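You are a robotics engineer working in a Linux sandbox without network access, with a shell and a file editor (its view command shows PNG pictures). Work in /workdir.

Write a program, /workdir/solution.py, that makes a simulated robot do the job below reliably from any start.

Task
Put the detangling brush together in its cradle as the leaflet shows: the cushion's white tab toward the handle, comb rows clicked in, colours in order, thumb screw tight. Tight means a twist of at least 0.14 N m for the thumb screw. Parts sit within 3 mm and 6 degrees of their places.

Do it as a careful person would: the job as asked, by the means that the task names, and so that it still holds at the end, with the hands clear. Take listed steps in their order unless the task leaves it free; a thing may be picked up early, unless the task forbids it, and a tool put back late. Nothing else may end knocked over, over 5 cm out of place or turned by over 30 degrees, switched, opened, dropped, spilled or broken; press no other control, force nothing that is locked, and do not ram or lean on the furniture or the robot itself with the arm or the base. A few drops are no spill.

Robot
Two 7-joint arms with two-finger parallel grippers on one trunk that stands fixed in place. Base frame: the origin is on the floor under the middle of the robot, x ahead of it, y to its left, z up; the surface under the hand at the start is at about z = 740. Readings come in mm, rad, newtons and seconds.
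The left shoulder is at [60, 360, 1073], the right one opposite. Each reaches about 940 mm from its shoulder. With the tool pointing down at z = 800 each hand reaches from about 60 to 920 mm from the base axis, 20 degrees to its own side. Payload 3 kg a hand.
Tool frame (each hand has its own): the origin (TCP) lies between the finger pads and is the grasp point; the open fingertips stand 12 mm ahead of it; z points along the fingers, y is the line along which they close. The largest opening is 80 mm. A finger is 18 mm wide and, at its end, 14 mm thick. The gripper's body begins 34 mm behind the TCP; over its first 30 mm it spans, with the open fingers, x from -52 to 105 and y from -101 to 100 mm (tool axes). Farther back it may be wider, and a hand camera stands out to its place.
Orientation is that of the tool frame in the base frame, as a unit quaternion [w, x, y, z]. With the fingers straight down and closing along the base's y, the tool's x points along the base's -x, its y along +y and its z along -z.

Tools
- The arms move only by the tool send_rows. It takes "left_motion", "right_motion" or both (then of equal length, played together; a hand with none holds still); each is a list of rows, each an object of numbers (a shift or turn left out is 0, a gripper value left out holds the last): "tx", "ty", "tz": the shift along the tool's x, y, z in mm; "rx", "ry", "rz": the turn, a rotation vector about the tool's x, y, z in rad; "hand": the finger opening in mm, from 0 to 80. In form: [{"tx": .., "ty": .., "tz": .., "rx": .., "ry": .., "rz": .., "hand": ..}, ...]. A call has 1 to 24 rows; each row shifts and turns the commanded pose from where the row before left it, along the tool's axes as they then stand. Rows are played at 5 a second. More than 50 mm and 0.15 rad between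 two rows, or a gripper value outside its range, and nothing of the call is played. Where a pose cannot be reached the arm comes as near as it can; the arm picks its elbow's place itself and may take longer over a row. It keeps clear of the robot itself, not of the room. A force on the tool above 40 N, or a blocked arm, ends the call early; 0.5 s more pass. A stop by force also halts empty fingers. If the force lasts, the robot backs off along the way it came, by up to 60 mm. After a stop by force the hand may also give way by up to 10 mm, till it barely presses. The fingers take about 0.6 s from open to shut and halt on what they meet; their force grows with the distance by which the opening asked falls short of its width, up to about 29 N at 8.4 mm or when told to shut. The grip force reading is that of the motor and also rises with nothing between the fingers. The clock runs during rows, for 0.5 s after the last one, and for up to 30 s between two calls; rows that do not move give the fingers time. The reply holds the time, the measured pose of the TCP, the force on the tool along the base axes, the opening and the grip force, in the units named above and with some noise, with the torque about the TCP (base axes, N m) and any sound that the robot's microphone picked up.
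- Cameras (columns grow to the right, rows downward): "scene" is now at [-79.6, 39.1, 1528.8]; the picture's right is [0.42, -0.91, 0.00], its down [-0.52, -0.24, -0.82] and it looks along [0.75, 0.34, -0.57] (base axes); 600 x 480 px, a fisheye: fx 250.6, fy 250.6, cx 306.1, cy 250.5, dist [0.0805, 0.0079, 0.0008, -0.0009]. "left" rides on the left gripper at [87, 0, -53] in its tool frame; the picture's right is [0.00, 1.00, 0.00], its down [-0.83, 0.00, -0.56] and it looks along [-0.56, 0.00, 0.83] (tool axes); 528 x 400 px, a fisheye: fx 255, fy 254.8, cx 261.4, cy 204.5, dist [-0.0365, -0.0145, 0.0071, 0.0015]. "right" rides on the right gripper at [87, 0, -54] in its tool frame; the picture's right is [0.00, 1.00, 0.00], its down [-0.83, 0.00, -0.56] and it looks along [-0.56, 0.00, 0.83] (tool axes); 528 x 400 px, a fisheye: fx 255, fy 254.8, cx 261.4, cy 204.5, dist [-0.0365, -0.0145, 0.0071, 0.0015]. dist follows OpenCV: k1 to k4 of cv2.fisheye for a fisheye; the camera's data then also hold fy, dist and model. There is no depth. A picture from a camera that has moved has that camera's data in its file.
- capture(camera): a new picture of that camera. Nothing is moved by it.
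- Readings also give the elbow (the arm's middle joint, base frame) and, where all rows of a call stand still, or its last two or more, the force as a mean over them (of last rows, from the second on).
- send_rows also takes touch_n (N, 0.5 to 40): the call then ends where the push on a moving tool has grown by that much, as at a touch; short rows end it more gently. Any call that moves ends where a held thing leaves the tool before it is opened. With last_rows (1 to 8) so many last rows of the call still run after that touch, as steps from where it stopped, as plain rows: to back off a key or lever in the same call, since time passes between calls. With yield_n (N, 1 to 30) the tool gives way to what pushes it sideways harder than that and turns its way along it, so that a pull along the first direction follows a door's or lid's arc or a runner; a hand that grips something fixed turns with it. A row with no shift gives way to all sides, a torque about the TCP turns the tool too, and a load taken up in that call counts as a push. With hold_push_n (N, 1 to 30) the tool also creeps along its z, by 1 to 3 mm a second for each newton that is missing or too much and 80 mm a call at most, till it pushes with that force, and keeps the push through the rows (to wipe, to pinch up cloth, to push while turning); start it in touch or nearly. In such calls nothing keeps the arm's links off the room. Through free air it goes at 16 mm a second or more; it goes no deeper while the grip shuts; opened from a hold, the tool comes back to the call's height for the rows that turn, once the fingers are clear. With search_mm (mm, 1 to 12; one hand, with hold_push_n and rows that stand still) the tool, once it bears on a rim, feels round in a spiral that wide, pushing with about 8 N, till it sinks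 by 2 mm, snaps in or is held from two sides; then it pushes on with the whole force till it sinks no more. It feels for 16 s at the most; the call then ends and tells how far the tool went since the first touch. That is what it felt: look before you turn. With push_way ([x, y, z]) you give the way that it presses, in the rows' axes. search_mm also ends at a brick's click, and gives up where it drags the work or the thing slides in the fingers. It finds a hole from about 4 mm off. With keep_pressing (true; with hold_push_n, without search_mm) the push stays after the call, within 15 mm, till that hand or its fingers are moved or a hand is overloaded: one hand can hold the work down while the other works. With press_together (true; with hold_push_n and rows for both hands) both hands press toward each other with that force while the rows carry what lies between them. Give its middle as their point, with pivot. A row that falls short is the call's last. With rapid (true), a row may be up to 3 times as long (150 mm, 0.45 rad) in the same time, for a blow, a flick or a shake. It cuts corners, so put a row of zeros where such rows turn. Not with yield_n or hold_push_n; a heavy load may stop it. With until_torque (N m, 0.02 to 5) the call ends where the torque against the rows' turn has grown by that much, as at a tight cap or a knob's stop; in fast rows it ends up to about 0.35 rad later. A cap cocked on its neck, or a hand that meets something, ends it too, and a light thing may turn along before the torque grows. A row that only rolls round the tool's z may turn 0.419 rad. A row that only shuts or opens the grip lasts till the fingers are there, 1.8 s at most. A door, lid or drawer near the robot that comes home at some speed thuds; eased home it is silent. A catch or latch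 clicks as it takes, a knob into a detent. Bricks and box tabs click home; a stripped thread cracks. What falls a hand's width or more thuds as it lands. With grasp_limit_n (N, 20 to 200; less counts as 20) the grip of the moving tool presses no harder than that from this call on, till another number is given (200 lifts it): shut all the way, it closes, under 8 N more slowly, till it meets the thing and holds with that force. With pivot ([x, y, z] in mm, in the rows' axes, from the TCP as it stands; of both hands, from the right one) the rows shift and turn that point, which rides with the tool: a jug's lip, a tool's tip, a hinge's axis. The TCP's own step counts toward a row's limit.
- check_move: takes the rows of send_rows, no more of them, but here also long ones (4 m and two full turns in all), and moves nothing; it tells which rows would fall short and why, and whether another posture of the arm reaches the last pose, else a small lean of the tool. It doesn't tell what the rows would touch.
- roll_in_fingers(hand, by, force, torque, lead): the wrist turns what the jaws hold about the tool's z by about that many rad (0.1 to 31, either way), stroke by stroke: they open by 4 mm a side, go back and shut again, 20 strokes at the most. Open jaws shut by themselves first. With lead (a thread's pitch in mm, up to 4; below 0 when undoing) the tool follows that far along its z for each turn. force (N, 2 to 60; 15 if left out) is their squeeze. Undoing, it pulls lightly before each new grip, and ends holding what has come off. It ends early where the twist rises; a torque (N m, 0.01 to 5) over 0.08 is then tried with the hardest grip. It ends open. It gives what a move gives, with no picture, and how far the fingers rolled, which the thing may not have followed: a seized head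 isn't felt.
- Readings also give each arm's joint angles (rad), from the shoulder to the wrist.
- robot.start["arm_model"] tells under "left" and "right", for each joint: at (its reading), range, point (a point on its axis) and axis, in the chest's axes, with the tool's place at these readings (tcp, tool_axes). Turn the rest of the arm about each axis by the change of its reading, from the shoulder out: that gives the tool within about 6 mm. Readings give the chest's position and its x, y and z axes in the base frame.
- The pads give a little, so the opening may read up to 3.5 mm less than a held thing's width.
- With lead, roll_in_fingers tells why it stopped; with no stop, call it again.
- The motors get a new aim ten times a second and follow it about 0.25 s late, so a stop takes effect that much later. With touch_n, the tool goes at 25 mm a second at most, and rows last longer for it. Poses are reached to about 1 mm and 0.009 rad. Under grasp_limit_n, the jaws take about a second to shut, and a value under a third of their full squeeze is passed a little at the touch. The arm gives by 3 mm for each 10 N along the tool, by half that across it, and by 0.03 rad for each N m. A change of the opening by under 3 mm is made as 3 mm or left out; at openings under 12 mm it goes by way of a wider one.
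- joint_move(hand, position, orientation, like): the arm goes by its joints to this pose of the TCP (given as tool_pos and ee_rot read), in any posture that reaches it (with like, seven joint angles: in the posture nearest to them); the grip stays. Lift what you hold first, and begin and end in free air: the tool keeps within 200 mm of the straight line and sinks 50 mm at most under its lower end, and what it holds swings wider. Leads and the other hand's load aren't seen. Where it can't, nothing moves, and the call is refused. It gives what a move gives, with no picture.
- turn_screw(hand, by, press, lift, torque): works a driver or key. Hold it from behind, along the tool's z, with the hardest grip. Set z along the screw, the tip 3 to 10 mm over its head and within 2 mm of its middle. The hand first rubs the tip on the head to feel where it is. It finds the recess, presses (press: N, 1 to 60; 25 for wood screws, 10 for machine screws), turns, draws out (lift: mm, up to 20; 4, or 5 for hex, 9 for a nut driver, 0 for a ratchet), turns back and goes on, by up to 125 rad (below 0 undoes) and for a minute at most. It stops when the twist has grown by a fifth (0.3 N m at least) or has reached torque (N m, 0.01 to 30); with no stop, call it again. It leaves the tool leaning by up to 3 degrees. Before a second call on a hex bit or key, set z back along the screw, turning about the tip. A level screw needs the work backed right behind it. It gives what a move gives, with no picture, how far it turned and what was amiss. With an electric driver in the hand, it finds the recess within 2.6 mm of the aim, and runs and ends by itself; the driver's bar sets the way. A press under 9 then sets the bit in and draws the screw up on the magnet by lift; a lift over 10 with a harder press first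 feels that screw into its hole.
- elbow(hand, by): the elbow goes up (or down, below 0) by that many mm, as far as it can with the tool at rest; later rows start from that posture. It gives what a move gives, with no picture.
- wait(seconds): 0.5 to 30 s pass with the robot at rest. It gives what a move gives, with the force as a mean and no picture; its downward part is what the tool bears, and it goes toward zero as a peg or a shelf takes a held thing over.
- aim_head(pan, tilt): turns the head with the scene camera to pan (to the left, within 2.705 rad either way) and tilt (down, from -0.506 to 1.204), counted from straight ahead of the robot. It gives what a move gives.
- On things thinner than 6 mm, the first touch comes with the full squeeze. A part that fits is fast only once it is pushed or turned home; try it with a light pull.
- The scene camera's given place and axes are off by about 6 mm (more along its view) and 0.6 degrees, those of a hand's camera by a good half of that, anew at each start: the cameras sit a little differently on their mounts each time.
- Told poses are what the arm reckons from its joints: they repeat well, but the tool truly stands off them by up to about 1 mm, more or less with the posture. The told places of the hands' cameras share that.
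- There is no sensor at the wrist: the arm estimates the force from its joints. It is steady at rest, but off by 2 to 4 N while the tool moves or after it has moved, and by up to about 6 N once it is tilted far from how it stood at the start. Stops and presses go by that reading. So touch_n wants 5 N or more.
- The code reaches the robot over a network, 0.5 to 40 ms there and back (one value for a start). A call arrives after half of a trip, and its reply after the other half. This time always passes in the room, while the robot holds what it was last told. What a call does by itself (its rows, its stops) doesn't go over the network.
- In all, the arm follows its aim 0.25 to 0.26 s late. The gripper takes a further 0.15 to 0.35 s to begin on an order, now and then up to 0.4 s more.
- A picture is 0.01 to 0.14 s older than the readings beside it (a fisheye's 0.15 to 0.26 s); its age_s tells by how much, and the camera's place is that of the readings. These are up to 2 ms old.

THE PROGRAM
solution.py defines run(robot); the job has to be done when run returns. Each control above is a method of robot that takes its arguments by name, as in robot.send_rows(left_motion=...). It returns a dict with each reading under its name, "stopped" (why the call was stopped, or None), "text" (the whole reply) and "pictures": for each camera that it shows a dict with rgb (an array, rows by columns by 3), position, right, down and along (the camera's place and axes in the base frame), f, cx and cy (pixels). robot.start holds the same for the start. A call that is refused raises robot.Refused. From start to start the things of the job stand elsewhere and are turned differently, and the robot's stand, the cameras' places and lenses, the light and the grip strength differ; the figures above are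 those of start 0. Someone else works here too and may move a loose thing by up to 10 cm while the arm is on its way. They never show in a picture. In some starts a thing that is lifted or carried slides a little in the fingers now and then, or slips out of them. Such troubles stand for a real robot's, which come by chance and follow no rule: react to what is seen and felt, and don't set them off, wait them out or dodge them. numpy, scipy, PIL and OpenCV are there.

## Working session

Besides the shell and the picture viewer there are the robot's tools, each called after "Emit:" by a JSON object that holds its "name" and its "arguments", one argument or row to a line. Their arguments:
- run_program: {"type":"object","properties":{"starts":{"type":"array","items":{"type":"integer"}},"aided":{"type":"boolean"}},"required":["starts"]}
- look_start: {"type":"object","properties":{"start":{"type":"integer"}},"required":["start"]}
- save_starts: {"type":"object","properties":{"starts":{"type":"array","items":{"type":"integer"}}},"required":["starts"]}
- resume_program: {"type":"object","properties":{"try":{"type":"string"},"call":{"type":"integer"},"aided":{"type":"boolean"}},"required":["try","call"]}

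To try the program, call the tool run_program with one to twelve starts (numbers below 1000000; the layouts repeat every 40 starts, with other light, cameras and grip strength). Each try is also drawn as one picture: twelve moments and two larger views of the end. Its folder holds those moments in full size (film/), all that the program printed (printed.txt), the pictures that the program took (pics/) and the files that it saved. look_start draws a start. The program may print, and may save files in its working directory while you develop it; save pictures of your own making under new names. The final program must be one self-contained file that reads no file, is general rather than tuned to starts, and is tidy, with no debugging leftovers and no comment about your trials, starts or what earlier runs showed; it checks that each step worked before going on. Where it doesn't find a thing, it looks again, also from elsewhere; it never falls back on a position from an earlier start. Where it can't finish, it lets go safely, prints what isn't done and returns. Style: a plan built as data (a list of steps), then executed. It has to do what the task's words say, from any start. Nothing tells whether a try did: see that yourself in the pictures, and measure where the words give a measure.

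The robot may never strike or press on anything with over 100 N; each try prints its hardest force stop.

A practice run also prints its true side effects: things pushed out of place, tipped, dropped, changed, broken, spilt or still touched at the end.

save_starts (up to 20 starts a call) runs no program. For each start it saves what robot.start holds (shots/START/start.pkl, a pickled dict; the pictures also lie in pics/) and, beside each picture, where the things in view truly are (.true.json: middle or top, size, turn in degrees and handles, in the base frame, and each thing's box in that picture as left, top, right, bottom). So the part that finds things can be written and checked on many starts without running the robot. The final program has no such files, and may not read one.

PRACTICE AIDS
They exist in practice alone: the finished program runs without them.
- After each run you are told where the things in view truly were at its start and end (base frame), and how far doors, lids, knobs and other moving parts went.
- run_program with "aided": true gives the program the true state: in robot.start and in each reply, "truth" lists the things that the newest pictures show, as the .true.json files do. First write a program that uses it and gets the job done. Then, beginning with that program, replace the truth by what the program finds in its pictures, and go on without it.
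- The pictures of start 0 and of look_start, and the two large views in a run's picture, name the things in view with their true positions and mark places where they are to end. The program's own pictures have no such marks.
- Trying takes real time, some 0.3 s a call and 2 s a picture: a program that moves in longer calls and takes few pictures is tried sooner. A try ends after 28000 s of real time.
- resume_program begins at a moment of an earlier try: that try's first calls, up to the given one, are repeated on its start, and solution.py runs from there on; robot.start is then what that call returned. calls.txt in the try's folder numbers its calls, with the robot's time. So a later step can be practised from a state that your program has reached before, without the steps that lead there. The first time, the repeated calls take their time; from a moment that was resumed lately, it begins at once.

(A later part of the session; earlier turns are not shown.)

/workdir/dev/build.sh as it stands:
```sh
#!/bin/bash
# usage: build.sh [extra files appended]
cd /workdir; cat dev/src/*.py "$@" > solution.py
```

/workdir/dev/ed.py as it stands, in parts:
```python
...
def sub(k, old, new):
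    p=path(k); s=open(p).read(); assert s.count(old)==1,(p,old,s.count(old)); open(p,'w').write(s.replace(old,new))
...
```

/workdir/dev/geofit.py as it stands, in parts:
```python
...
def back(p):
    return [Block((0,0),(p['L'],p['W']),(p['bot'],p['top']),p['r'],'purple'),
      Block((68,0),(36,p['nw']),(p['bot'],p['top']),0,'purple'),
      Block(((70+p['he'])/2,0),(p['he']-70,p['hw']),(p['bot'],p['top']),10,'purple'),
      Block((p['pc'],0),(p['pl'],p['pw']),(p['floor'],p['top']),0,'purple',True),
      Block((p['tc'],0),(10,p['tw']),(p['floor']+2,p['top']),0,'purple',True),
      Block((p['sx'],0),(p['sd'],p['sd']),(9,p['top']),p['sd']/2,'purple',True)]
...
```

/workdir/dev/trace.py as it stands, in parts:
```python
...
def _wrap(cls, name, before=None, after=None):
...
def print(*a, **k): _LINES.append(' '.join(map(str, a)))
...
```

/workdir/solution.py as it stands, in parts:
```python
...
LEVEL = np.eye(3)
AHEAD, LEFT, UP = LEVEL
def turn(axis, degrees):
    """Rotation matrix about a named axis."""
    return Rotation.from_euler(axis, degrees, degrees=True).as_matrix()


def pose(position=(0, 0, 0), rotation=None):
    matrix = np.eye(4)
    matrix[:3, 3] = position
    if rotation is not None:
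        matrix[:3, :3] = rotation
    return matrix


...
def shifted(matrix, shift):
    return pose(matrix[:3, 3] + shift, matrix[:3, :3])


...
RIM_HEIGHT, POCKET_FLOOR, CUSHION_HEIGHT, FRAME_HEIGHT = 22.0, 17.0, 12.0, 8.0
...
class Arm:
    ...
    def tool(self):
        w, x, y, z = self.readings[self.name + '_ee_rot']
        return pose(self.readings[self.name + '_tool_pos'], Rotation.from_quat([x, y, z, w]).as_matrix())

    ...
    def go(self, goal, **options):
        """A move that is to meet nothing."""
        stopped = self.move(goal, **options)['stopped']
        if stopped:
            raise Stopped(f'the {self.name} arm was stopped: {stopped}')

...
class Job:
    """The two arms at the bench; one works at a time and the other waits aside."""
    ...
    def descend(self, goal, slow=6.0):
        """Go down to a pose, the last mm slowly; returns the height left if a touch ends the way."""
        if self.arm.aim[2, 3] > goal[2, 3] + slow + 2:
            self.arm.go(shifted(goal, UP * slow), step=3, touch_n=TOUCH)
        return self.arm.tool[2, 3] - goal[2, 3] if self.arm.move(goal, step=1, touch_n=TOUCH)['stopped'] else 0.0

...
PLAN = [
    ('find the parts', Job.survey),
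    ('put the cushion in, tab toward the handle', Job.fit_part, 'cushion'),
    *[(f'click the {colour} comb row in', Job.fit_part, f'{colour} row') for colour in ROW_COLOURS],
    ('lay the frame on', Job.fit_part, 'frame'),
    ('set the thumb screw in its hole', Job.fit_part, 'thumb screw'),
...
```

```bash
cd /workdir && cat dev/src/e_arm.py; cat dev/calls.py; cat dev/pushstats.py
```

```text
# ---------------------------------------------------------------- arms

DOWN = np.diag([-1.0, 1.0, -1.0])       # fingers straight down, camera toward the robot
ROW_SHIFT, ROW_TURN, ROWS_PER_CALL = 45.0, 0.14, 24
ROW_KEYS = 'tx', 'ty', 'tz', 'rx', 'ry', 'rz'
REST = [{'tx': 0.0}]


def upright(position, yaw, tilt=0.0):
    """Tool pose with the fingers down; `tilt` leans it about its y so that the camera rises."""
    return pose(position, turn('z', yaw) @ DOWN @ turn('y', tilt))


def yaw_and_lean(rotation):
    """A tool orientation as a yaw in degrees followed by a lean (rotation vector, base axes)."""
    axis = np.cross(-UP, rotation[:, 2])
    lean = unit(axis) * np.arctan2(np.linalg.norm(axis), -rotation[2, 2])
    return heading(Rotation.from_rotvec(-lean).apply(-rotation[:, 0])), lean


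class Stopped(Exception):
    """A step did not work out; the text says what was seen or felt."""


class Arm:
    """One arm with its gripper and camera."""

    def __init__(self, robot, name, readings):
        self.robot, self.name, self.readings = robot, name, readings
        self.side = 1 if name == 'left' else -1
        self.shoulder = np.array(robot.start['chest position']) + robot.start['arm_model'][name]['point'][0]
        self.mount = np.zeros(6)
        self.aim, self.doubt = self.tool, 1.0
        self.clicks = 0     # how many snaps have been heard, less the pops of what came out again

    @property
    def tool(self):
        w, x, y, z = self.readings[self.name + '_ee_rot']
        return pose(self.readings[self.name + '_tool_pos'], Rotation.from_quat([x, y, z, w]).as_matrix())

    @property
    def opening(self):
        return self.readings[self.name + '_opening']

    @property
    def downward(self):
        """The way down, in the tool's axes."""
        return list(map(float, -self.aim[2, :3]))

    def call(self, control, **arguments):
        """A control after which the commanded pose is taken from the readings."""
        reply = getattr(self.robot, control)(**arguments)
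        self.readings.update(reply)
        self.aim, self.doubt = self.tool, 1.0
        sounds = ' '.join(line for line in reply['text'].splitlines() if line.startswith('heard'))
        self.clicks += sounds.count('snap') - sounds.count('pop')
        return reply

    def send(self, rows, **options):
        """Play rows in as many calls as they need; the last reply is returned.

        The joints move in steps, so the tool stands a little off its commanded pose. That pose is
        therefore followed through the rows and drawn only gradually toward the readings.
        """
        for start in range(0, len(rows), ROWS_PER_CALL):
            batch, aim, doubt = rows[start:start + ROWS_PER_CALL], self.aim, self.doubt
            for row in batch:
                aim = aim @ small_pose([row.get(key, 0.0) for key in ROW_KEYS])
            doubt += (gap(aim, self.aim)[0] / 300) ** 2
            reply = self.call('send_rows', **{self.name + '_motion': batch}, **options)
            if reply['stopped'] or 'hold_push_n' in options:
                break
            if not near(aim, self.tool, 2.5, 2.5):      # the arm may still be on its way
                self.call('send_rows', **{self.name + '_motion': REST * 3})
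            if near(aim, self.tool, 2.5, 2.5):
                gain = doubt / (doubt + 1)
                self.aim, self.doubt = aim @ small_pose(gain * pose_step(inverse(aim) @ self.tool)), gain
        return reply

    def twist(self, tool):
        """The wrist's turn from the arm's plane in degrees, on the side on which the joint allows it."""
        offset = yaw_and_lean(tool[:3, :3])[0] - heading(tool[:3, 3] - self.shoulder)
        return wrap(offset + 45 * self.side) - 45 * self.side

    def reaches(self, tool, spare=6.0):
        """Whether a pose lies well within the arm's stretch and the wrist's turn."""
        flange = tool[:3, 3] - 207 * tool[:3, 2] - self.shoulder
        along = flange @ tool[:3, 2]
        stretch = np.hypot(along, np.sqrt(max(flange @ flange - along ** 2, 0)) - 88)
        lean = np.degrees(np.linalg.norm(yaw_and_lean(tool[:3, :3])[1]))
        return stretch < 719 - spare and abs(self.twist(tool) + 45 * self.side) < 149 - lean

    def path(self, start, goal, step):
        """Poses along a straight line from `start` on, with the wrist turning the way its joint allows."""
        leans = [yaw_and_lean(end[:3, :3])[1] for end in (start, goal)]
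        yaws = [self.twist(end) + heading(end[:3, 3] - self.shoulder) for end in (start, goal)]
        swing = np.hypot(np.radians(yaws[1] - yaws[0]), np.linalg.norm(leans[1] - leans[0]))
        count = int(max(1, np.ceil(gap(start, goal)[0] / step), np.ceil(1.1 * swing / ROW_TURN)))
        return [pose(start[:3, 3] + share * (goal[:3, 3] - start[:3, 3]),
                     Rotation.from_rotvec(leans[0] + share * (leans[1] - leans[0])).as_matrix()
                     @ turn('z', yaws[0] + share * (yaws[1] - yaws[0])) @ DOWN)
                for share in np.linspace(0, 1, count + 1)]

    def move(self, goal, opening=None, step=ROW_SHIFT, rest=0, **options):
        """Go to a tool pose on a straight line."""
        path = self.path(self.aim, goal, step)
        rows = [dict(zip(ROW_KEYS, map(float, pose_step(inverse(last) @ here)))) for last, here in zip(path, path[1:])]
        if opening is not None:
            rows[0]['hand'] = float(opening)
        return self.send(rows + REST * rest, **options)

    def go(self, goal, **options):
        """A move that is to meet nothing."""
        stopped = self.move(goal, **options)['stopped']
        if stopped:
            raise Stopped(f'the {self.name} arm was stopped: {stopped}')

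    def unwind(self, goal):
        """Go to a pose in free air by the joints, into the posture that is most like the one at the start."""
        x, y, z, w = map(float, Rotation.from_matrix(goal[:3, :3]).as_quat())
        self.call('joint_move', hand=self.name, position=goal[:3, 3].tolist(), orientation=[w, x, y, z],
                  like=list(map(float, self.robot.start[self.name + '_joint angles'])))

    def grip(self, opening, **options):
        return self.send([{'hand': float(opening)}] + REST * 2, **options)

    def look(self):
        picture = self.robot.capture(camera=self.name)['pictures'][self.name]
        return View(picture, self.tool, self.opening, self.mount)

from replay import *
import sys
R=load(sys.argv[1]); L=R.log
for n in range(int(sys.argv[2]),int(sys.argv[3])+1):
    name,a,r=L[n]
    if name=='capture': print(n,'capture'); continue
    h=a.get('hand') or ('left' if 'left_motion' in a else 'right')
    rows=a.get(h+'_motion',[{}])
    y,l=yaw_and_lean(tool_of(r,h)[:3,:3])
    extra=[l[:170] for l in r['text'].split('\n') if l and not l.startswith(('left_','right_','time_s','chest','head pan','left joints','right joints','stops so'))]
    print(n,h[0],name[:4],len(rows),[round(v,1) for v in list(rows[0].values())[:3]],{k:v for k,v in a.items() if 'motion' not in k and k!='push_way'},r['time_s'],r[h+'_tool_pos'],f'y{y:.0f} l{np.degrees(np.linalg.norm(l)):.0f}',r[h+'_contact_force'],r[h+'_opening'],extra or '', r[h+'_joint angles'] if len(sys.argv)>4 else '')
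import glob,re,collections,sys
C=collections.defaultdict(collections.Counter); T=collections.Counter()
for f in sorted(glob.glob('runs/0[23][0-9]_start*/trace.txt')):
    if not sys.argv[1]<=f[5:8]<=sys.argv[2]: continue
    part=None; seq=[]; fails=collections.Counter()
    for l in open(f):
        m=re.search(r'approach fit .* lean \d+ (\w+) ',l)
        if m: part='row' if m.group(1) not in('cushion','frame','thumb') else m.group(1); seq=[]
        if 'hold_push_n' in l and part: seq.append('search' if 'search_mm' in l else 'push')
        m=re.search(r'sits -> (\w+)',l)
        if part and seq and (m or not l.startswith(('#',' '))):
            C[part][('+'.join(seq), m.group(1) if m else 'STOP')]+=1; seq=[]
        if not l.startswith(('#',' ','END','The brush')):
            T[re.sub(r'red|orange|yellow|green|blue','X',re.sub(r'right |left (?=arm|hand)|stopped in row \d+ \(\w+ hand\): |; the comm.*','',l.strip()))[:130]]+=1; fails[l.split(':')[0]]+=1
    if fails and max(fails.values())>=4: print(f[5:-10],dict(fails))
for k,c in C.items(): print(k,dict(c))
for k,v in T.most_common(): print(v,k)
```

```bash
cd /workdir && cut -c1-260 runs/031_start112/trace.txt | head -100; ./py dev/pushstats.py 023 031
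```

```text
   #61 calibrate -> 0.80
      #64 send_rows {'touch_n': 6.0} [641.9, -132.2, 769.0] F [-0.2, 1.1, 2.1] op 0.0 ['stopped in row 14 (right hand): TOUCH']
   #65 calibrate -> 0.83
   #65 calibrate -> 0.80
   #65 survey -> table 740.00 back [ 641.5 -132.7  740. ] mounts [array([ 0.1,  1.1, -1.3]), array([0.4, 1.9, 3.1])]
     cushion [665.2  60.  746.1] r0/0 ov 0.87 sup 0.96 nv3 err [-0.8 -2.   0.1] ttilt 0
     red row [ 721.1 -413.6  744.1] r0/0 ov 0.81 sup 0.61 nv3 err [-0.9 -2.6  0.1] ttilt 90
     orange row [ 709.7 -226.7  744.1] r0/0 ov 0.74 sup 0.35 nv3 err [ 0.7 -2.7  0.1] ttilt 90
     yellow row [555.8 -34.8 744.1] r0/0 ov 0.97 sup 0.61 nv3 err [-0.2 -1.8  0.1] ttilt 90
     green row [644.7 -45.4 747. ] r0/18 ov 0.94 sup 0.56 nv3 err [-1.3 -2.4 -0. ] ttilt 78
     blue row [ 797.3 -108.8  746.3] r0/9 ov 0.78 sup 0.51 nv3 err [-0.7 -2.8 -0.7] ttilt 85
     frame [807.4   3.3 744. ] r0/0 ov 0.77 sup 0.44 nv3 err [ 1.4 -1.7  0. ] ttilt 0
     thumb screw [ 776.4 -337.5  750.4] r0/0 ov 0.85 sup 0.72 nv3 err [ 0.4 -2.5 -0.6] ttilt 90
   #77 inspect -> cushion [665.4  61.3 746.1] r0/0 ov 0.94 sup 0.81 nv3 err [-0.6 -0.7  0.1] ttilt 0
#77 t126 approach fit right w41 m5.0 lean 0 cushion [665.4  61.3 746.1] r0/0 ov 0.94 sup 0.81 nv3 err [-0.6 -0.7  0.1] ttilt 0
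   #85 approach -> REPLAN cushion [615.4  14.1 746.1] r0/0 ov 0.96 sup 0.78 nv1 err [ 5.4 -1.9  0.1] ttilt 0
#85 t143 approach fit right w41 m5.0 lean 0 cushion [615.4  14.1 746.1] r0/0 ov 0.96 sup 0.78 nv1 err [ 5.4 -1.9  0.1] ttilt 0
   #95 pick -> op 38.4
   #99 sight: inhand [-0.08 -0.65 -0.19] [0.1 0.1 0.3] back [0.26 0.08] seat [ 0. -0.] home [ 641.3 -132.6  775.9]
   #103 sight: inhand [-0.23 -0.38  0.14] [ 0.1 -0.  -0. ] back [0.19 0.22] seat [ 0. -0.] home [ 641.1 -132.1  776. ]
      #105 send_rows {'touch_n': 6.0} [641.8, -131.7, 780.7] F [0.5, 0.2, 3.3] op 38.4 ['stopped in row 8 (right hand): TOUCH']
      #106 send_rows {'hold_push_n': 10.0, 'search_mm': 3} [640.5, -133.7, 778.5] F [1.8, 3.2, 3.8] op 38.4 ['the right tool went since the first touch: [-1.5, -2.0, -1.0]', 'stopped in row 6 (right hand): it sank and bears again, or is held from two sides']
      #107 send_rows {'hold_push_n': 20.0} [641.3, -133.3, 777.9] F [-5.5, 1.3, 20.5] op 38.4 []
   #112 sits -> False cushion [ 641.2 -135.3  763.1] r0/0  err [ 0.2 -5.3 -1.9] ttilt 3
   #115 sits -> False cushion [ 641.  -135.7  763.1] r0/0  err [ 0.  -5.7 -1.9] ttilt 3
put the cushion in, tab toward the handle: the cushion is not seen in its place
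#115 t209 lay_back op 80.0 held False
   #125 inspect -> cushion [ 641.2 -136.   765.8] r0/3 ov 0.81 sup 0.80 nv2 err [ 0.2 -6.   0.8] ttilt 3
#125 t234 approach fit right w41 m5.0 lean 0 cushion [ 641.2 -136.   765.8] r0/3 ov 0.81 sup 0.80 nv2 err [ 0.2 -6.   0.8] ttilt 3
   #132 pick -> op 38.4
   #136 sight: inhand [-0.09 -0.59  0.07] [0.1 0.1 0.3] back [0.94 0.05] seat [0. 0.] home [ 641.3 -132.5  776.2]
   #140 sight: inhand [-0.02  0.28  0.18] [ 0.  -0.1 -0. ] back [-0.12  0.51] seat [-0.  0.] home [ 641.4 -131.9  776.4]
      #142 send_rows {'touch_n': 6.0} [641.7, -131.9, 780.9] F [-0.2, 0.1, 1.0] op 38.4 ['stopped in row 8 (right hand): TOUCH']
      #143 send_rows {'hold_push_n': 10.0, 'search_mm': 3} [639.7, -129.6, 778.6] F [-1.7, -8.0, 6.0] op 38.4 ['the right tool went since the first touch: [-2.0, 2.3, -1.0]']
      #144 send_rows {'hold_push_n': 20.0} [640.2, -129.5, 778.4] F [-2.8, -9.2, 18.3] op 38.4 []
put the cushion in, tab toward the handle: the cushion did not go home
#144 t283 lay_back op 38.4 held True
      #150 send_rows {'touch_n': 6.0} [451.8, -260.4, 761.4] F [-2.1, 1.1, 2.3] op 38.4 ['stopped in row 14 (right hand): TOUCH']
#155 t302 approach fit right w41 m5.0 lean 0 cushion [ 451.9 -262.6  746.2] r0/0  err [-0.1 -4.6  0.2] ttilt 0
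   #162 pick -> op 38.4
   #166 sight: inhand [-0.28  0.16 -0.03] [ 0.2 -0.  -0.1] back [-0.91 -0.57] seat [0. 0.] home [ 640.7 -132.3  775.8]
   #170 sight: inhand [ 0.3   0.06 -0.38] [ 0.1 -0.  -0. ] back [0.29 0.54] seat [-0.  0.] home [ 641.  -132.   775.4]
      #172 send_rows {'touch_n': 6.0} [641.5, -131.9, 780.5] F [0.9, 0.9, 1.6] op 38.4 ['stopped in row 8 (right hand): TOUCH']
      #173 send_rows {'hold_push_n': 10.0, 'search_mm': 3} [642.0, -128.7, 778.1] F [-2.9, 2.5, 8.9] op 38.4 ['the right tool went since the first touch: [-0.2, 3.2, -2.2]']
      #174 send_rows {'hold_push_n': 20.0} [642.5, -128.9, 778.0] F [-8.2, 0.6, 21.5] op 38.4 []
put the cushion in, tab toward the handle: the cushion did not go home
#174 t345 lay_back op 38.4 held True
#185 t363 approach fit right w41 m5.0 lean 0 cushion [ 471.3 -262.7  746.2] r0/0  err [-0.7 -5.7  0.2] ttilt 0
   #192 pick -> op 38.4
   #196 sight: inhand [-0.15 -0.2   0.04] [ 0.1  0.  -0.1] back [0.99 0.27] seat [0. 0.] home [ 641.7 -132.5  775.8]
   #200 sight: inhand [-0.29  0.04 -0.23] [ 0. -0. -0.] back [-0.16  0.24] seat [0. 0.] home [ 641.5 -132.   775.6]
      #202 send_rows {'touch_n': 6.0} [642.3, -131.9, 780.0] F [0.4, -0.3, 1.8] op 38.4 ['stopped in row 9 (right hand): TOUCH']
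      #203 send_rows {'hold_push_n': 10.0, 'search_mm': 3} [642.0, -133.8, 778.4] F [0.4, 0.8, 1.8] op 38.4 ['the right tool went since the first touch: [-0.6, -2.0, -1.3]', 'stopped in row 6 (right hand): it sank and bears again, or is held from two sides']
      #204 send_rows {'hold_push_n': 20.0} [642.7, -133.4, 777.7] F [-4.8, 0.3, 18.5] op 38.4 []
put the cushion in, tab toward the handle: the cushion did not go home
#204 t396 lay_back op 38.4 held True
#215 t414 approach fit right w41 m5.0 lean 0 cushion [ 452.1 -262.2  746.2] r0/0  err [ 0.1 -6.2  0.2] ttilt 0
   #220 approach -> REPLAN cushion [ 452.4 -254.3  746.2] r0/0 ov 0.89 sup 0.64 nv1 err [0.4 1.7 0.2] ttilt 0
#220 t421 approach shift right w41 m5.0 lean 0 cushion [ 452.4 -254.3  746.2] r0/0 ov 0.89 sup 0.64 nv1 err [0.4 1.7 0.2] ttilt 0
   #227 pick -> op 38.4
#233 t443 approach fit right w41 m5.0 lean 0 cushion [ 452.1 -262.2  746.2] r0/0  err [-0.9  0.8  0.2] ttilt 0
   #241 pick -> op 38.4
   #245 sight: inhand [-0.14 -0.62  0.1 ] [0.  0.  0.2] back [-0.26 -0.99] seat [ 0. -0.] home [ 641.2 -133.3  775.9]
   #249 sight: inhand [0.01 0.11 0.02] [ 0. -0. -0.] back [0.13 0.27] seat [0. 0.] home [ 641.5 -133.1  775.9]
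      #252 send_rows {'hold_push_n': 10.0} [642.2, -133.1, 775.9] F [-1.0, -0.5, 9.3] op 38.4 []
   #257 sits -> True cushion [ 641.9 -135.3  763.2] r0/0  err [-0.1 -0.3  0.2] ttilt 0
   #265 inspect -> red row [ 722.3 -412.3  744.1] r0/0 ov 0.93 sup 0.87 nv3 err [ 0.3 -1.3  0.1] ttilt 90
#265 t491 approach shift right w36.5 m5.0 lean 0 red row [ 722.3 -412.3  744.1] r0/0 ov 0.93 sup 0.87 nv3 err [ 0.3 -1.3  0.1] ttilt 90
   #273 pick -> op 36.3
#279 t516 approach tip right w36.5 m5.0 lean 51 red row [ 472.  -262.8  744.1] r0/0  err [-1.  -0.8  0.1] ttilt 90
   #286 pick -> op 36.3
#293 t539 approach fit right w36.5 m5.0 lean 0 red row [ 472.  -262.8  756.3] r1/0  err [-1.   1.2 -0.7] ttilt 0
   #302 pick -> op 36.0
   #306 sight: inhand [-0.15  0.56  0.22] [0.1 2.1 0.2] back [-0.26 -0.28] seat [0.03 0.47] home [ 642.  -103.1  783. ]
   #310 sight: inhand [ 0.12 -0.07 -0.11] [-0.  -0.7 -0. ] back [-0.03 -0.02] seat [-0.18  0.57] home [ 642.2 -103.1  782.9]
      #312 send_rows {'touch_n': 6.0} [642.2, -102.7, 784.5] F [0.3, 0.9, 3.0] op 36.0 ['stopped in row 15 (right hand): TOUCH']
      #313 send_rows {'hold_push_n': 24.0} [642.2, -102.3, 782.7] F [-7.8, -1.5, 24.2] op 36.0 ['heard: snap']
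   #318 sits -> True red row [ 642.4 -101.1  776.3] r1/0  err [ 0.4 -1.1 -0.7] ttilt 0
   #326 inspect -> orange row [ 710.3 -224.9  744.1] r0/0 ov 0.79 sup 0.67 nv3 err [ 1.3 -0.9  0.1] ttilt 90
#326 t585 approach shift right w36.5 m5.0 lean 30 orange row [ 710.3 -224.9  744.1] r0/0 ov 0.79 sup 0.67 nv3 err [ 1.3 -0.9  0.1] ttilt 90
   #334 pick -> op 36.3
#340 t616 approach tip right w36.5 m5.0 lean 51 orange row [ 471.8 -263.   744.1] r0/0  err [ 0.8 -1.   0.1] ttilt 90
   #350 pick -> op 36.3
#357 t645 approach fit right w36.5 m5.0 lean 0 orange row [ 471.8 -263.   756.3] r1/0  err [-1.2  1.  -0.7] ttilt 0
   #366 pick -> op 36.0
   #370 sight: inhand [-0.48  0.78 -0.05] [-0.1  0.5 -0.1] back [-0.1   0.17] seat [-0.    0.41] home [ 641.7 -120.1  782.9]
   #374 sight: inhand [-1.5   0.33  0.13] [-0.1  2.3  0.1] back [ 0.41 -0.1 ] seat [0.   0.52] home [ 641.8 -120.8  783.1]
      #376 send_rows {'touch_n': 6.0} [642.1, -120.0, 784.7] F [0.2, -0.3, 3.0] op 36.0 ['stopped in row 15 (right hand): TOUCH']
      #377 send_rows {'hold_push_n': 24.0} [642.3, -119.6, 782.9] F [-11.0, -4.0, 25.4] op 36.0 ['heard: snap']
   #382 sits -> True orange row [ 642.3 -117.3  776.3] r1/0  err [ 0.3 -0.3 -0.7] ttilt 0
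   #390 inspect -> yellow row [556.6 -33.4 744.1] r0/0 ov 0.92 sup 0.83 nv3 err [ 0.6 -0.4  0.1] ttilt 90
#390 t691 approach shift right w36.5 m5.0 lean 20 yellow row [556.6 -33.4 744.1] r0/0 ov 0.92 sup 0.83 nv3 err [ 0.6 -0.4  0.1] ttilt 90
   #397 pick -> op 36.3
#403 t718 approach tip right w36.5 m5.0 lean 51 yellow row [ 471.8 -263.1  744.1] r0/0  err [-0.2 -0.1  0.1] ttilt 90
   #410 pick -> op 36.3
#417 t742 approach fit right w36.5 m5.0 lean 0 yellow row [ 471.8 -263.1  756.3] r1/0  err [-0.2  0.9 -0.7] ttilt 0
   #426 pick -> op 36.0
   #430 sight: inhand [-0.67  0.47  0.2 ] [ 0.2  1.  -0.7] back [-0.05  0.49] seat [0.3  0.28] home [ 641.4 -134.8  783.1]
   #434 sight: inhand [ 0.57 -0.13 -0.76] [-0.2  0.7 -0.6] back [ 0.21 -0.42] seat [0.21 0.47] home [ 641.9 -134.2  782.4]
      #436 send_rows {'touch_n': 6.0} [642.1, -134.2, 784.5] F [-0.9, 0.9, 3.7] op 36.0 ['stopped in row 16 (right hand): TOUCH']
023_start45 {'put the cushion in, tab toward the handle': 6, 'Not done': 1}
023_start77 {'click the green comb row in': 1, 'click the blue comb row in': 6, 'Not done': 1}
025_start49 {'click the blue comb row in': 8, 'Not done': 1}
027_start74 {'click the green comb row in': 1, 'lay the frame on': 4, 'lay the held part down': 1}
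027_start82 {'put the cushion in, tab toward the handle': 1, 'click the orange comb row in': 2, 'set the thumb screw in its hole': 8, 'Not done': 1}
029_start88 {'look the brush over': 8, 'Not done': 1}
031_start112 {'put the cushion in, tab toward the handle': 4}
cushion {('push', 'True'): 68, ('search', 'STOP'): 1, ('push', 'False'): 5, ('search+push', 'False'): 1, ('search+push', 'STOP'): 3}
row {('push', 'True'): 335, ('search', 'True'): 23}
frame {('push', 'True'): 65, ('search', 'True'): 5}
thumb {('push', 'True'): 45, ('search', 'True'): 23, ('search+push', 'STOP'): 2, ('search+push', 'True'): 1}
30 click the X comb row in: the arm was stopped: the held thing left the tool
13 click the X comb row in: there is no room to take the X row
8 set the thumb screw in its hole: the thumb screw was not seen
7 lay the frame on: the arm was stopped: the held thing left the tool
7 look the brush over: not seen in place: frame
6 click the X comb row in: the X row has slid in the fingers
5 lay the frame on: the frame has slid in the fingers
4 put the cushion in, tab toward the handle: the cushion did not go home
4 put the cushion in, tab toward the handle: the arm was stopped: the held thing left the tool
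4 put the cushion in, tab toward the handle: the fingers did not close on the cushion as expected
3 set the thumb screw in its hole: the arm was stopped: the held thing left the tool
2 Not done: click the X comb row in; lay the frame on; set the thumb screw in its hole; tighten the thumb screw; look the brush over
2 click the X comb row in: the arm was stopped: the force on the tool changed by as much as was asked
2 set the thumb screw in its hole: the thumb screw did not go home
2 click the X comb row in: the hand fell short of its pose
2 put the cushion in, tab toward the handle: the cushion is not seen in its place
1 lay the frame on: the frame is not in the fingers as it was taken
1 Not done: put the cushion in, tab toward the handle; click the X comb row in; click the X comb row in; click the X comb row in; cl
1 click the X comb row in: the X row is not in the fingers as it was taken
1 click the X comb row in: the fingers did not close on the X row as expected
1 lay the held part down: the arm was stopped: the held thing left the tool
1 Not done: set the thumb screw in its hole; tighten the thumb screw; look the brush over; take the hands away
1 look the brush over: not seen in place: X row, frame
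1 Not done: look the brush over; take the hands away
```

```bash
cd /workdir && cat dev/src/f_bench.py
```

```text
# ---------------------------------------------------------------- the bench

ON_TABLE = [4, 4, 0.01, 1e-4, 1e-4, 0.15]       # slack of a thing that lies flat
PROPPED = [4, 4, 4, 0.15, 0.15, 0.15]           # slack of a thing that may lean on another
IN_FINGERS = [2, 2, 2, 0.02, 0.1, 0.02]         # slack of a held thing, along the tool's axes
WORK_AREA = (330, 430)                          # half spans round the brush in which parts are sought
CLOSE = 260.0                                   # nearness from which a view shows how a part lies
LEAST_OVERLAP, CONVINCING = 0.35, 2.1            # a sighting's least overlap, and the merit that ends the search
LEAST_PROOF = 0.88                              # overlap and edge support together that bear out a close sighting
LEAFLET_LEAN = 33.0                             # degrees from upright

Sighting = namedtuple('Sighting', 'merit overlap pose views')
NOT_SEEN = Sighting(0.0, 0.0, None, [])


class Part(Thing):
    """A thing of the kit. Its pose is None while it is in a hand or isn't found."""

    def __init__(self, name):
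        self.name, self.kind = name, KIT[name]
        super().__init__(self.kind.shape, None)
        self.views = []         # the closest views of it since it last moved
        self.sure = False       # whether it has been seen from close by, or put down, since
        self.fitted = False
        self.failed = []        # grasps that didn't work, in its own frame
        self.place = None       # where it was last known to be
        self.missing = False    # whether a search for it was in vain
        self.doubts = []        # places where it seemed to be, but a close look didn't bear that out

    def forget(self):
        if self.pose is not None:
            self.place = self.middle
        self.pose, self.views, self.sure = None, [], False

    def doubted(self, place):
        return any(np.hypot(*(place - other)[:2]) < 90 for other in self.doubts)

    @property
    def rest(self):
        return nearest_rest(self.kind, self.pose)


def nearness(view, point):
    """The distance from which a view shows a point, counting a slanting look as farther."""
    sight = view.camera()[:3, 3] - point
    return np.linalg.norm(sight) ** 1.5 / max(sight[2], 1.0) ** 0.5 if view.shows(view.project([point]))[0] else np.inf


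def apart(view, other):
    return gap(view.told, other.told)[0] > 40


def closest(views, point):
    """The three views that show a point best, each from a place of its own, less any much worse than the first."""
    entries = distinct([(-nearness(view, point), view) for view in views], lambda a, b: apart(a[1], b[1]), 3)
    return [view for merit, view in entries if merit > 2.5 * entries[0][0]]


class Bench:
    """What the pictures have told of the table: the kit, the leaflet behind it and other things."""

    def __init__(self):
        self.table = TABLE_HEIGHT
        self.parts = {name: Part(name) for name in KIT}
        self.back = self.parts['brush back']
        self.leaflet = None                                     # a point of its foot and the way behind it
        self.clutter, self.large = np.zeros((0, 2)), np.zeros(0, bool)
        self.wood = None                                        # outline of the wooden top

    def things(self, *without):
        """All that has a known place, but for those named."""
        known = [part for part in self.parts.values() if part.pose is not None and part not in without]
        return known + [Thing(CRADLE, self.back.pose)] * (self.back in known)

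    def loose(self):
        return [part for part in self.parts.values() if part.kind.seat and not part.fitted]

    def surface(self, part):
        return self.table + (BACK.box[0, 2] if part is self.back else 0.0)

    def home(self, part):
        return self.parts[part.kind.seat].pose @ part.kind.home

    def caught(self, part):
        """Whether the screw stands in its hole, where it can't be lifted without the brush."""
        return part.shape is SCREW and near(nearest_twin(part.kind, part.pose, self.home(part)), self.home(part), 5, 12)

    def on_brush(self, part):
        """Whether a loose part lies over the brush's head or the hole for the screw."""
        x, y, z = apply(inverse(self.back.pose), part.skin(5)).T
        over = (np.abs(x) < 53) & (np.abs(y) < 29) | (np.hypot(x - SCREW_HOLE, y) < 18)
        return bool((over & (z > POCKET_FLOOR - 2)).any())

    def before_leaflet(self, points):
        """How far points lie before the foot of the leaflet."""
        return np.inf if self.leaflet is None else (self.leaflet[0] - points[..., :2]) @ self.leaflet[1]

    def on_wood(self, point):
        """How far a point lies inside the wooden top."""
        return cv2.pointPolygonTest(self.wood, (float(point[0]), float(point[1])), True)

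    def sunk(self, part, thing):
        """How deep a loose part would be in the table or in other things if it lay as this thing does."""
        points = thing.skin(5)
        return -min(other.distance(points).min() for other in self.things(part)), self.table - points[:, 2].min()

    def settled(self, part, guess, views, reaches):
        """A guess at a part's pose fitted to views: flat on the table and, unless it lies free there, leaning too."""
        others, level = self.things(part), laid_flat(part.kind, guess, self.surface(part))
        fits = [fit(Thing(part.shape, level, ON_TABLE), views, others, reaches)]
        if part in self.loose() and (self.sunk(part, fits[0])[0] > -0.5
                                     or not near(level, nearest_rest(part.kind, guess).pose, 2, 4)):
            fits.append(fit(Thing(part.shape, guess, PROPPED), views, others, reaches))
        return fits

    def judged(self, part, thing, views):
        """How well a pose of a part is borne out by the first view, and by the others."""
        others, rest = self.things(part), nearest_rest(part.kind, thing.pose)
        overlaps = [thing.overlap(view) or 0.0 for view in views]
        proofs = [overlap + 0.5 * thing.marks(view)
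                  + (thing.support(view, others) if nearness(view, thing.middle) < CLOSE else 0.6 * overlap)
                  for overlap, view in zip(overlaps, views)]
        merit = proofs[0] + 0.5 * np.mean(proofs[1:] or [0.5 * proofs[0]]) - 0.1 * (rest.number > 0)
        if part in self.loose():
            merit -= 0.08 * (thing.slack[2] > 1) + 0.1 * max(0.0, max(self.sunk(part, thing)) - 1.5)
        return Sighting(merit, overlaps[0], rest.pose, views)

    def identify(self, part, views, place, guesses=()):
        """The likeliest pose of a part near a place, by the first view and any others that agree with it."""
        def unlike(a, b):
            return gap(nearest_twin(part.kind, a[1], b[1]), b[1])[1] > 30

        def tried(poses, used, reaches=(6, 4, 2.5, 1.5)):
            return ranked(self.judged(part, thing, used) for guess in poses
                          for thing in self.settled(part, guess, used, reaches))

        close = nearness(views[0], place) < CLOSE
        if (part in self.loose() and self.parts[part.kind.seat].fitted
                and np.hypot(*(self.home(part)[:3, 3] - place)[:2]) < 40):
            guesses = [*guesses, self.home(part)]
        span = np.ptp(part.shape.box, axis=0).max() / 2 + 30
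        centre = np.array([*place[:2], self.surface(part)])
        found = ranked(entry for rest, count in zip(part.kind.rests, (10, 2, 2) if close else (2, 1))
                       for entry in distinct(sightings(views[0], part.shape, rest, centre, (span, span), span / 40, 6),
                                             unlike, count))
        likely = [guess for overlap, guess in found if overlap > max(0.2, 0.75 * found[0][0])]
        trials = tried([*guesses, *likely], views[:1])
        if len(views) > 1:
            trials = ranked(trials + tried([*guesses, *(trial.pose for trial in trials[:4])], views))
            if close and part in self.loose() and not (trials and trials[0].merit > CONVINCING):
                found = [(overlap, guess) for overlap, guess in tumbled(views, part.shape, centre)
                         if nearest_rest(part.kind, guess).degrees < 100]
                trials += tried([guess for _, guess in distinct(found, unlike, 8)], views, (10, 6, 4, 2.5, 1.5))
        return ranked(trials + [NOT_SEEN])[0]

    def likelihood(self, part, place):
        """Less than 1 for a place where something else would explain a patch of the part's tone."""
        alike = [thing for thing in self.things(part) if thing.shape.tone == part.shape.tone]
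        taken = (part.doubted(place) and not part.missing
                 or any(thing.distance(place[None])[0] < 10 for thing in alike)
                 or (np.linalg.norm(self.clutter[self.large] - place[:2], axis=1) < 8).any())
        return 0.0 if self.before_leaflet(place) < 0 else 0.55 if taken else 1.0

    def find(self, part, views, centre=None, spans=WORK_AREA):
        """Seek a part in these views, the newest last; its pose is None if they don't show it."""
        centre = np.array([*(self.back.middle if centre is None else centre)[:2], self.surface(part)])
        found = [(overlap, np.append(apply(guess, part.shape.box.mean(0))[:2], centre[2])) for view in views
                 for overlap, guess in sightings(view, part.shape, part.kind.rests[0], centre, spans, 3.0, 15)]
        found = ranked((overlap * self.likelihood(part, place), place) for overlap, place in found)
        trials = [(LEAST_OVERLAP, NOT_SEEN)]
        for overlap, place in distinct(found, lambda a, b: np.linalg.norm(a[1] - b[1]) > 30, 3):
            gone = [index for index, view in enumerate(views) if self.shows_empty(view, part, place)]
            since = closest(views[max(gone, default=-1) + 1:], place)
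            if since and overlap > 0.6 * found[0][0]:
                sighting = self.identify(part, since, place)
                trials.append((sighting.overlap * self.likelihood(part, place), sighting))
        part.forget()
        _, _, part.pose, part.views = ranked(trials)[0][1]
        if part.pose is not None:       # its patch may have been taken for clutter
            beside = part.distance(np.insert(self.clutter, 2, self.table + 4, axis=1)) > 6
            self.clutter, self.large = self.clutter[beside], self.large[beside]
        return part.pose is not None

    def in_sight(self, view, points, *without):
        """Whether a view shows most of these points, with nothing in the way."""
        seen = view.shows(view.project(points))
        for thing in self.things(*without):
            seen[seen] = ~thing.hides(points[seen], view.camera()[:3, 3])
        return seen.mean() > 0.7

    def shows_empty(self, view, part, place):
        """Whether a view has a clear sight of a place and shows none of the part's tone there."""
        span = min(np.ptp(part.shape.box, axis=0)[1], 60) / 2 + 4
        points = place + lattice(*[np.linspace(-span, span, 12)] * 2, 6).reshape(-1, 3)
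        return (nearness(view, place) < 700 and self.in_sight(view, points, part)
                and sample(view.likeness(part.shape.tone), view.project(points)).mean() < 0.03)

    def observe(self, view, target=None):
        """Bring the loose parts up to date with a new view; it was aimed at the target."""
        for part in self.loose():
            if part.pose is None or part is not target and not self.in_sight(view, part.skin(60), part):
                continue
            distance, overlap = nearness(view, part.middle), part.overlap(view)
            if distance > 2 * CLOSE or overlap is None:
                continue
            best = min([nearness(other, part.middle) for other in part.views], default=0.0)
            if part is target or distance < min(CLOSE, 0.7 * best) or overlap < (0.3 if distance < CLOSE else 0.1):
                earlier = [other for other in closest([view] + part.views, part.middle) if apart(other, view)]
                sighting = self.identify(part, [view] + earlier[:2], part.middle, [part.pose])
                if sighting.overlap < LEAST_OVERLAP:
                    self.find(part, [view], part.middle, (140, 140))
                else:
                    part.sure &= near(sighting.pose, part.rest.pose, 5, 360) or part is target
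                    part.pose, part.views = sighting.pose, sighting.views

    def confirm(self, part):
        """After close looks: be sure of a part's pose or, the first time that they fit it badly there, seek it anew."""
        proof = (part.overlap(part.views[0]) or 0.0) + part.support(part.views[0], self.things(part))
        if proof > LEAST_PROOF or part.doubted(part.middle):
            part.sure = True
        else:
            part.doubts.append(part.middle)
            part.pose = part.place = None

    def refit_brush(self, view, *before):
        """Fit the brush and what lies in it to a close view; `before` are things that hide some of it."""
        for part in (self.back, self.parts['cushion'], self.parts['frame']):
            if part is self.back or part.fitted:
                play, reaches = (1.2, (2, 1.5)) if part.fitted else (6.0, (4, 2.5, 1.5))
                part.pose = self.home(part) if part.fitted else part.pose
                others = self.things(part) + list(before)
                seen = fit(Thing(part.shape, part.pose, ON_TABLE), [view], others, reaches)
                if seen.support(view, others) > 0.3 and near(seen.pose, part.pose, play, 1.5):
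                    part.pose = seen.pose

    def sits(self, part, view):
        """Whether a view shows a part at the pose in its seat that it is believed to have."""
        self.refit_brush(view)
        part.pose, others = nearest_twin(part.kind, self.home(part), part.pose), self.things(part)
        seen = fit(Thing(part.shape, part.pose, [2, 2, 2, 0.05, 0.05, 0.05]), [view], others, (4, 2.5, 1.5))
        return seen.support(view, others) > 0.3 and near(seen.pose, part.pose, 3, 5)

    def find_leaflet(self, views):
        """Find the line behind the brush at which the wood gives way to white paper."""
        best = 0.0
        for yaw in np.arange(-8.0, 8.1, 1.0):
            axes = turn('z', yaw) @ self.back.pose[:3, :3]
            points = self.back.pose[:3, 3] + lattice(np.arange(-130, 131, 10), np.arange(150, 360), 0) @ axes.T
            paper, count = 0.0, 1e-6
            for view in views:
                pixels = view.project(points)
                seen = view.shows(pixels)
                paper += (seen * sample(view.likeness('white') - view.likeness('wood'), pixels)).sum(0)
                count += seen.sum(0)
            rise = np.convolve(paper / count, np.r_[np.ones(6), -np.ones(6)], 'valid')
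            if rise.max() > best:
                best, self.leaflet = rise.max(), (points[len(points) // 2, rise.argmax() + 5, :2], axes[:2, 1])

    def find_clutter(self, views):
        """Note the wooden top, the spots that coloured things outside the kit take up, and which are large."""
        points = lattice(np.arange(-280, 300, 4), np.arange(-560, 560, 4), 0) + [*self.back.middle[:2], self.table]
        foreign, wood, count = 0.0, 0.0, 1e-6
        for view in views:
            known = view.paint(np.zeros_like(view.clear), [c for thing in self.things() for c in thing.corners()])
            _, saturation, value = cv2.split(view.hsv)
            vivid = ramp(saturation - 0.33, 0.1) * ramp(value - 0.12, 0.1) * (1 - view.likeness('wood'))
            pixels = view.project(points)
            seen = view.shows(pixels)
            foreign += seen * sample(vivid * (1 - cv2.dilate(known, np.ones((7, 7), np.uint8))), pixels)
            wood += seen * sample(view.likeness('wood') * (value > 0.45), pixels)
            count += seen
        top = ndimage.binary_opening(wood / count > 0.6, np.ones((9, 9)))
        self.wood = cv2.convexHull(points[top][:, :2].astype(np.float32))
        taken = ndimage.binary_opening((foreign / count > 0.55) & (self.before_leaflet(points) > 0), np.ones((3, 3)))
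        labels, _ = ndimage.label(ndimage.binary_closing(taken, np.ones((3, 3))))
        self.clutter, self.large = points[labels > 0][:, :2], np.bincount(labels.ravel())[labels[labels > 0]] > 170

    def take_stock(self, views):
        """Find all that isn't yet known in views of the whole table."""
        if self.leaflet is None:
            self.find_leaflet(views)
        for parts in ([self.parts['rack'], self.parts['holder']], self.loose()):
            for part in parts:
                if part.pose is None:
                    self.find(part, views)
            self.find_clutter(views)
```

```bash
cd /workdir && cat dev/ed.py && cat > /tmp/e1.py <<'EOF'
from ed import sub
sub('c', """# enters, the push, and whether it clicks.
Kind = namedtuple('Kind', 'shape rests symmetry holds gripped ready hold pitch seat home entry push clicks',
                  defaults=((LEVEL,), 360, (), None, 0, None, 0, None, None, 0.0, 0.0, False))
ON_SIDE = turn('y', 90)
""", """# enters, the push, whether it clicks, and the shifts along and across the brush at which it is tried in its seat.
Kind = namedtuple('Kind', 'shape rests symmetry holds gripped ready hold pitch seat home entry push clicks probes',
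                  defaults=((LEVEL,), 360, (), None, 0, None, 0, None, None, 0.0, 0.0, False, ((0, 0),)))
ON_SIDE = turn('y', 90)
ALL_ROUND = (0, 0), (1, 0), (-1, 0), (0, 1), (0, -1), (1, 1), (-1, -1), (1, -1), (-1, 1), (2, 0), (-2, 0), (0, 0)
""")
sub('c', "home=pose([0, 0, POCKET_FLOOR]), entry=5.0, push=10.0),", "home=pose([0, 0, POCKET_FLOOR]), entry=5.0, push=10.0, probes=ALL_ROUND),")
sub('h', '''    def push_home(self, tool):
        """Lower the held part into its seat and press it, feeling round for the seat if it bears on the rim."""
        arm, part, clicks = self.arm, self.held.part, self.arm.clicks
        on_rim = self.descend(shifted(tool, UP * -2), 20) - 2 > part.kind.entry / 2
''', '''    def enters(self, tool, probe):
        """Lower the held part, shifted so from its aim, and tell whether it gets past the rim of its seat."""
        entry, aim = self.held.part.kind.entry, shifted(tool, self.bench.back.pose[:3, :2] @ probe)
        self.arm.go(shifted(aim, UP * (entry + 4)))
        return self.descend(shifted(aim, UP * -2), 20) - 2 <= entry / 2

    def push_home(self, tool):
        """Lower the held part into its seat and press it, feeling round for the seat if it bears on the rim."""
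        arm, part, clicks = self.arm, self.held.part, self.arm.clicks
        on_rim = not any(self.enters(tool, probe) for probe in part.kind.probes)
''')
sub('h', '''        tool = home @ self.held.grasp
        arm.go(shifted(tool, UP * (part.kind.entry + 4)))
        self.push_home(tool)
''', '''        self.push_home(home @ self.held.grasp)
''')
EOF
./py /tmp/e1.py; diff -r dev/src dev/src_v6; awk 'length>120' dev/src/*.py
cat > dev/bias.py <<'EOF'

# ======== dev: biased cushion aim, cushion step only ========
_push = Job.push_home
_BIAS = []
def _push2(j, tool):
    if not _BIAS:
        rng = np.random.default_rng(int(abs(j.robot.start['left_tool_pos'][0] * 10 + j.bench.back.pose[0, 3] * 1000)))
        a = rng.uniform(0, 2 * np.pi); _BIAS.append(np.array([np.cos(a), np.sin(a)]) * rng.uniform(1.1, 1.6))
    print('   bias', _BIAS[0].round(2))
    return _push(j, shifted(tool, j.bench.back.pose[:3, :2] @ _BIAS[0]))
Job.push_home = _push2
_wrap(Job, 'enters', after=lambda j, r, t, p: f'{p} {r} z {j.arm.tool[2,3]-t[2,3]:.1f}')
PLAN[2:-1] = []
EOF
dev/build.sh dev/trace.py dev/bias.py; python3 -c "import ast;ast.parse(open('/workdir/solution.py').read())"
```

```text
P='/workdir/dev/src/'
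import glob
def path(k): return glob.glob(P+k+'_*.py')[0] if len(k)==1 else k
def sub(k, old, new):
    p=path(k); s=open(p).read(); assert s.count(old)==1,(p,old,s.count(old)); open(p,'w').write(s.replace(old,new))
def cut(k, a, b, new):
    p=path(k); s=open(p).read(); assert s.count(a)==1,(p,a,s.count(a)); i=s.index(a); j=s.index(b,i) if b else len(s); open(p,'w').write(s[:i]+new+s[j:])
diff -r dev/src/c_parts.py dev/src_v6/c_parts.py
73,75c73,75
< # enters, the push, whether it clicks, and the shifts along and across the brush at which it is tried in its seat.
< Kind = namedtuple('Kind', 'shape rests symmetry holds gripped ready hold pitch seat home entry push clicks probes',
<                   defaults=((LEVEL,), 360, (), None, 0, None, 0, None, None, 0.0, 0.0, False, ((0, 0),)))
---
> # enters, the push, and whether it clicks.
> Kind = namedtuple('Kind', 'shape rests symmetry holds gripped ready hold pitch seat home entry push clicks',
>                   defaults=((LEVEL,), 360, (), None, 0, None, 0, None, None, 0.0, 0.0, False))
77d76
< ALL_ROUND = (0, 0), (1, 0), (-1, 0), (0, 1), (0, -1), (1, 1), (-1, -1), (1, -1), (-1, 1), (2, 0), (-2, 0), (0, 0)
81c80
<                     seat='brush back', home=pose([0, 0, POCKET_FLOOR]), entry=5.0, push=10.0, probes=ALL_ROUND),
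---
>                     seat='brush back', home=pose([0, 0, POCKET_FLOOR]), entry=5.0, push=10.0),
diff -r dev/src/h_job.py dev/src_v6/h_job.py
260,265d259
<     def enters(self, tool, probe):
<         """Lower the held part, shifted so from its aim, and tell whether it gets past the rim of its seat."""
<         entry, aim = self.held.part.kind.entry, shifted(tool, self.bench.back.pose[:3, :2] @ probe)
<         self.arm.go(shifted(aim, UP * (entry + 4)))
<         return self.descend(shifted(aim, UP * -2), 20) - 2 <= entry / 2
< 
269c263
<         on_rim = not any(self.enters(tool, probe) for probe in part.kind.probes)
---
>         on_rim = self.descend(shifted(tool, UP * -2), 20) - 2 > part.kind.entry / 2
285c279,281
<         self.push_home(home @ self.held.grasp)
---
>         tool = home @ self.held.grasp
>         arm.go(shifted(tool, UP * (part.kind.entry + 4)))
>         self.push_home(tool)
```

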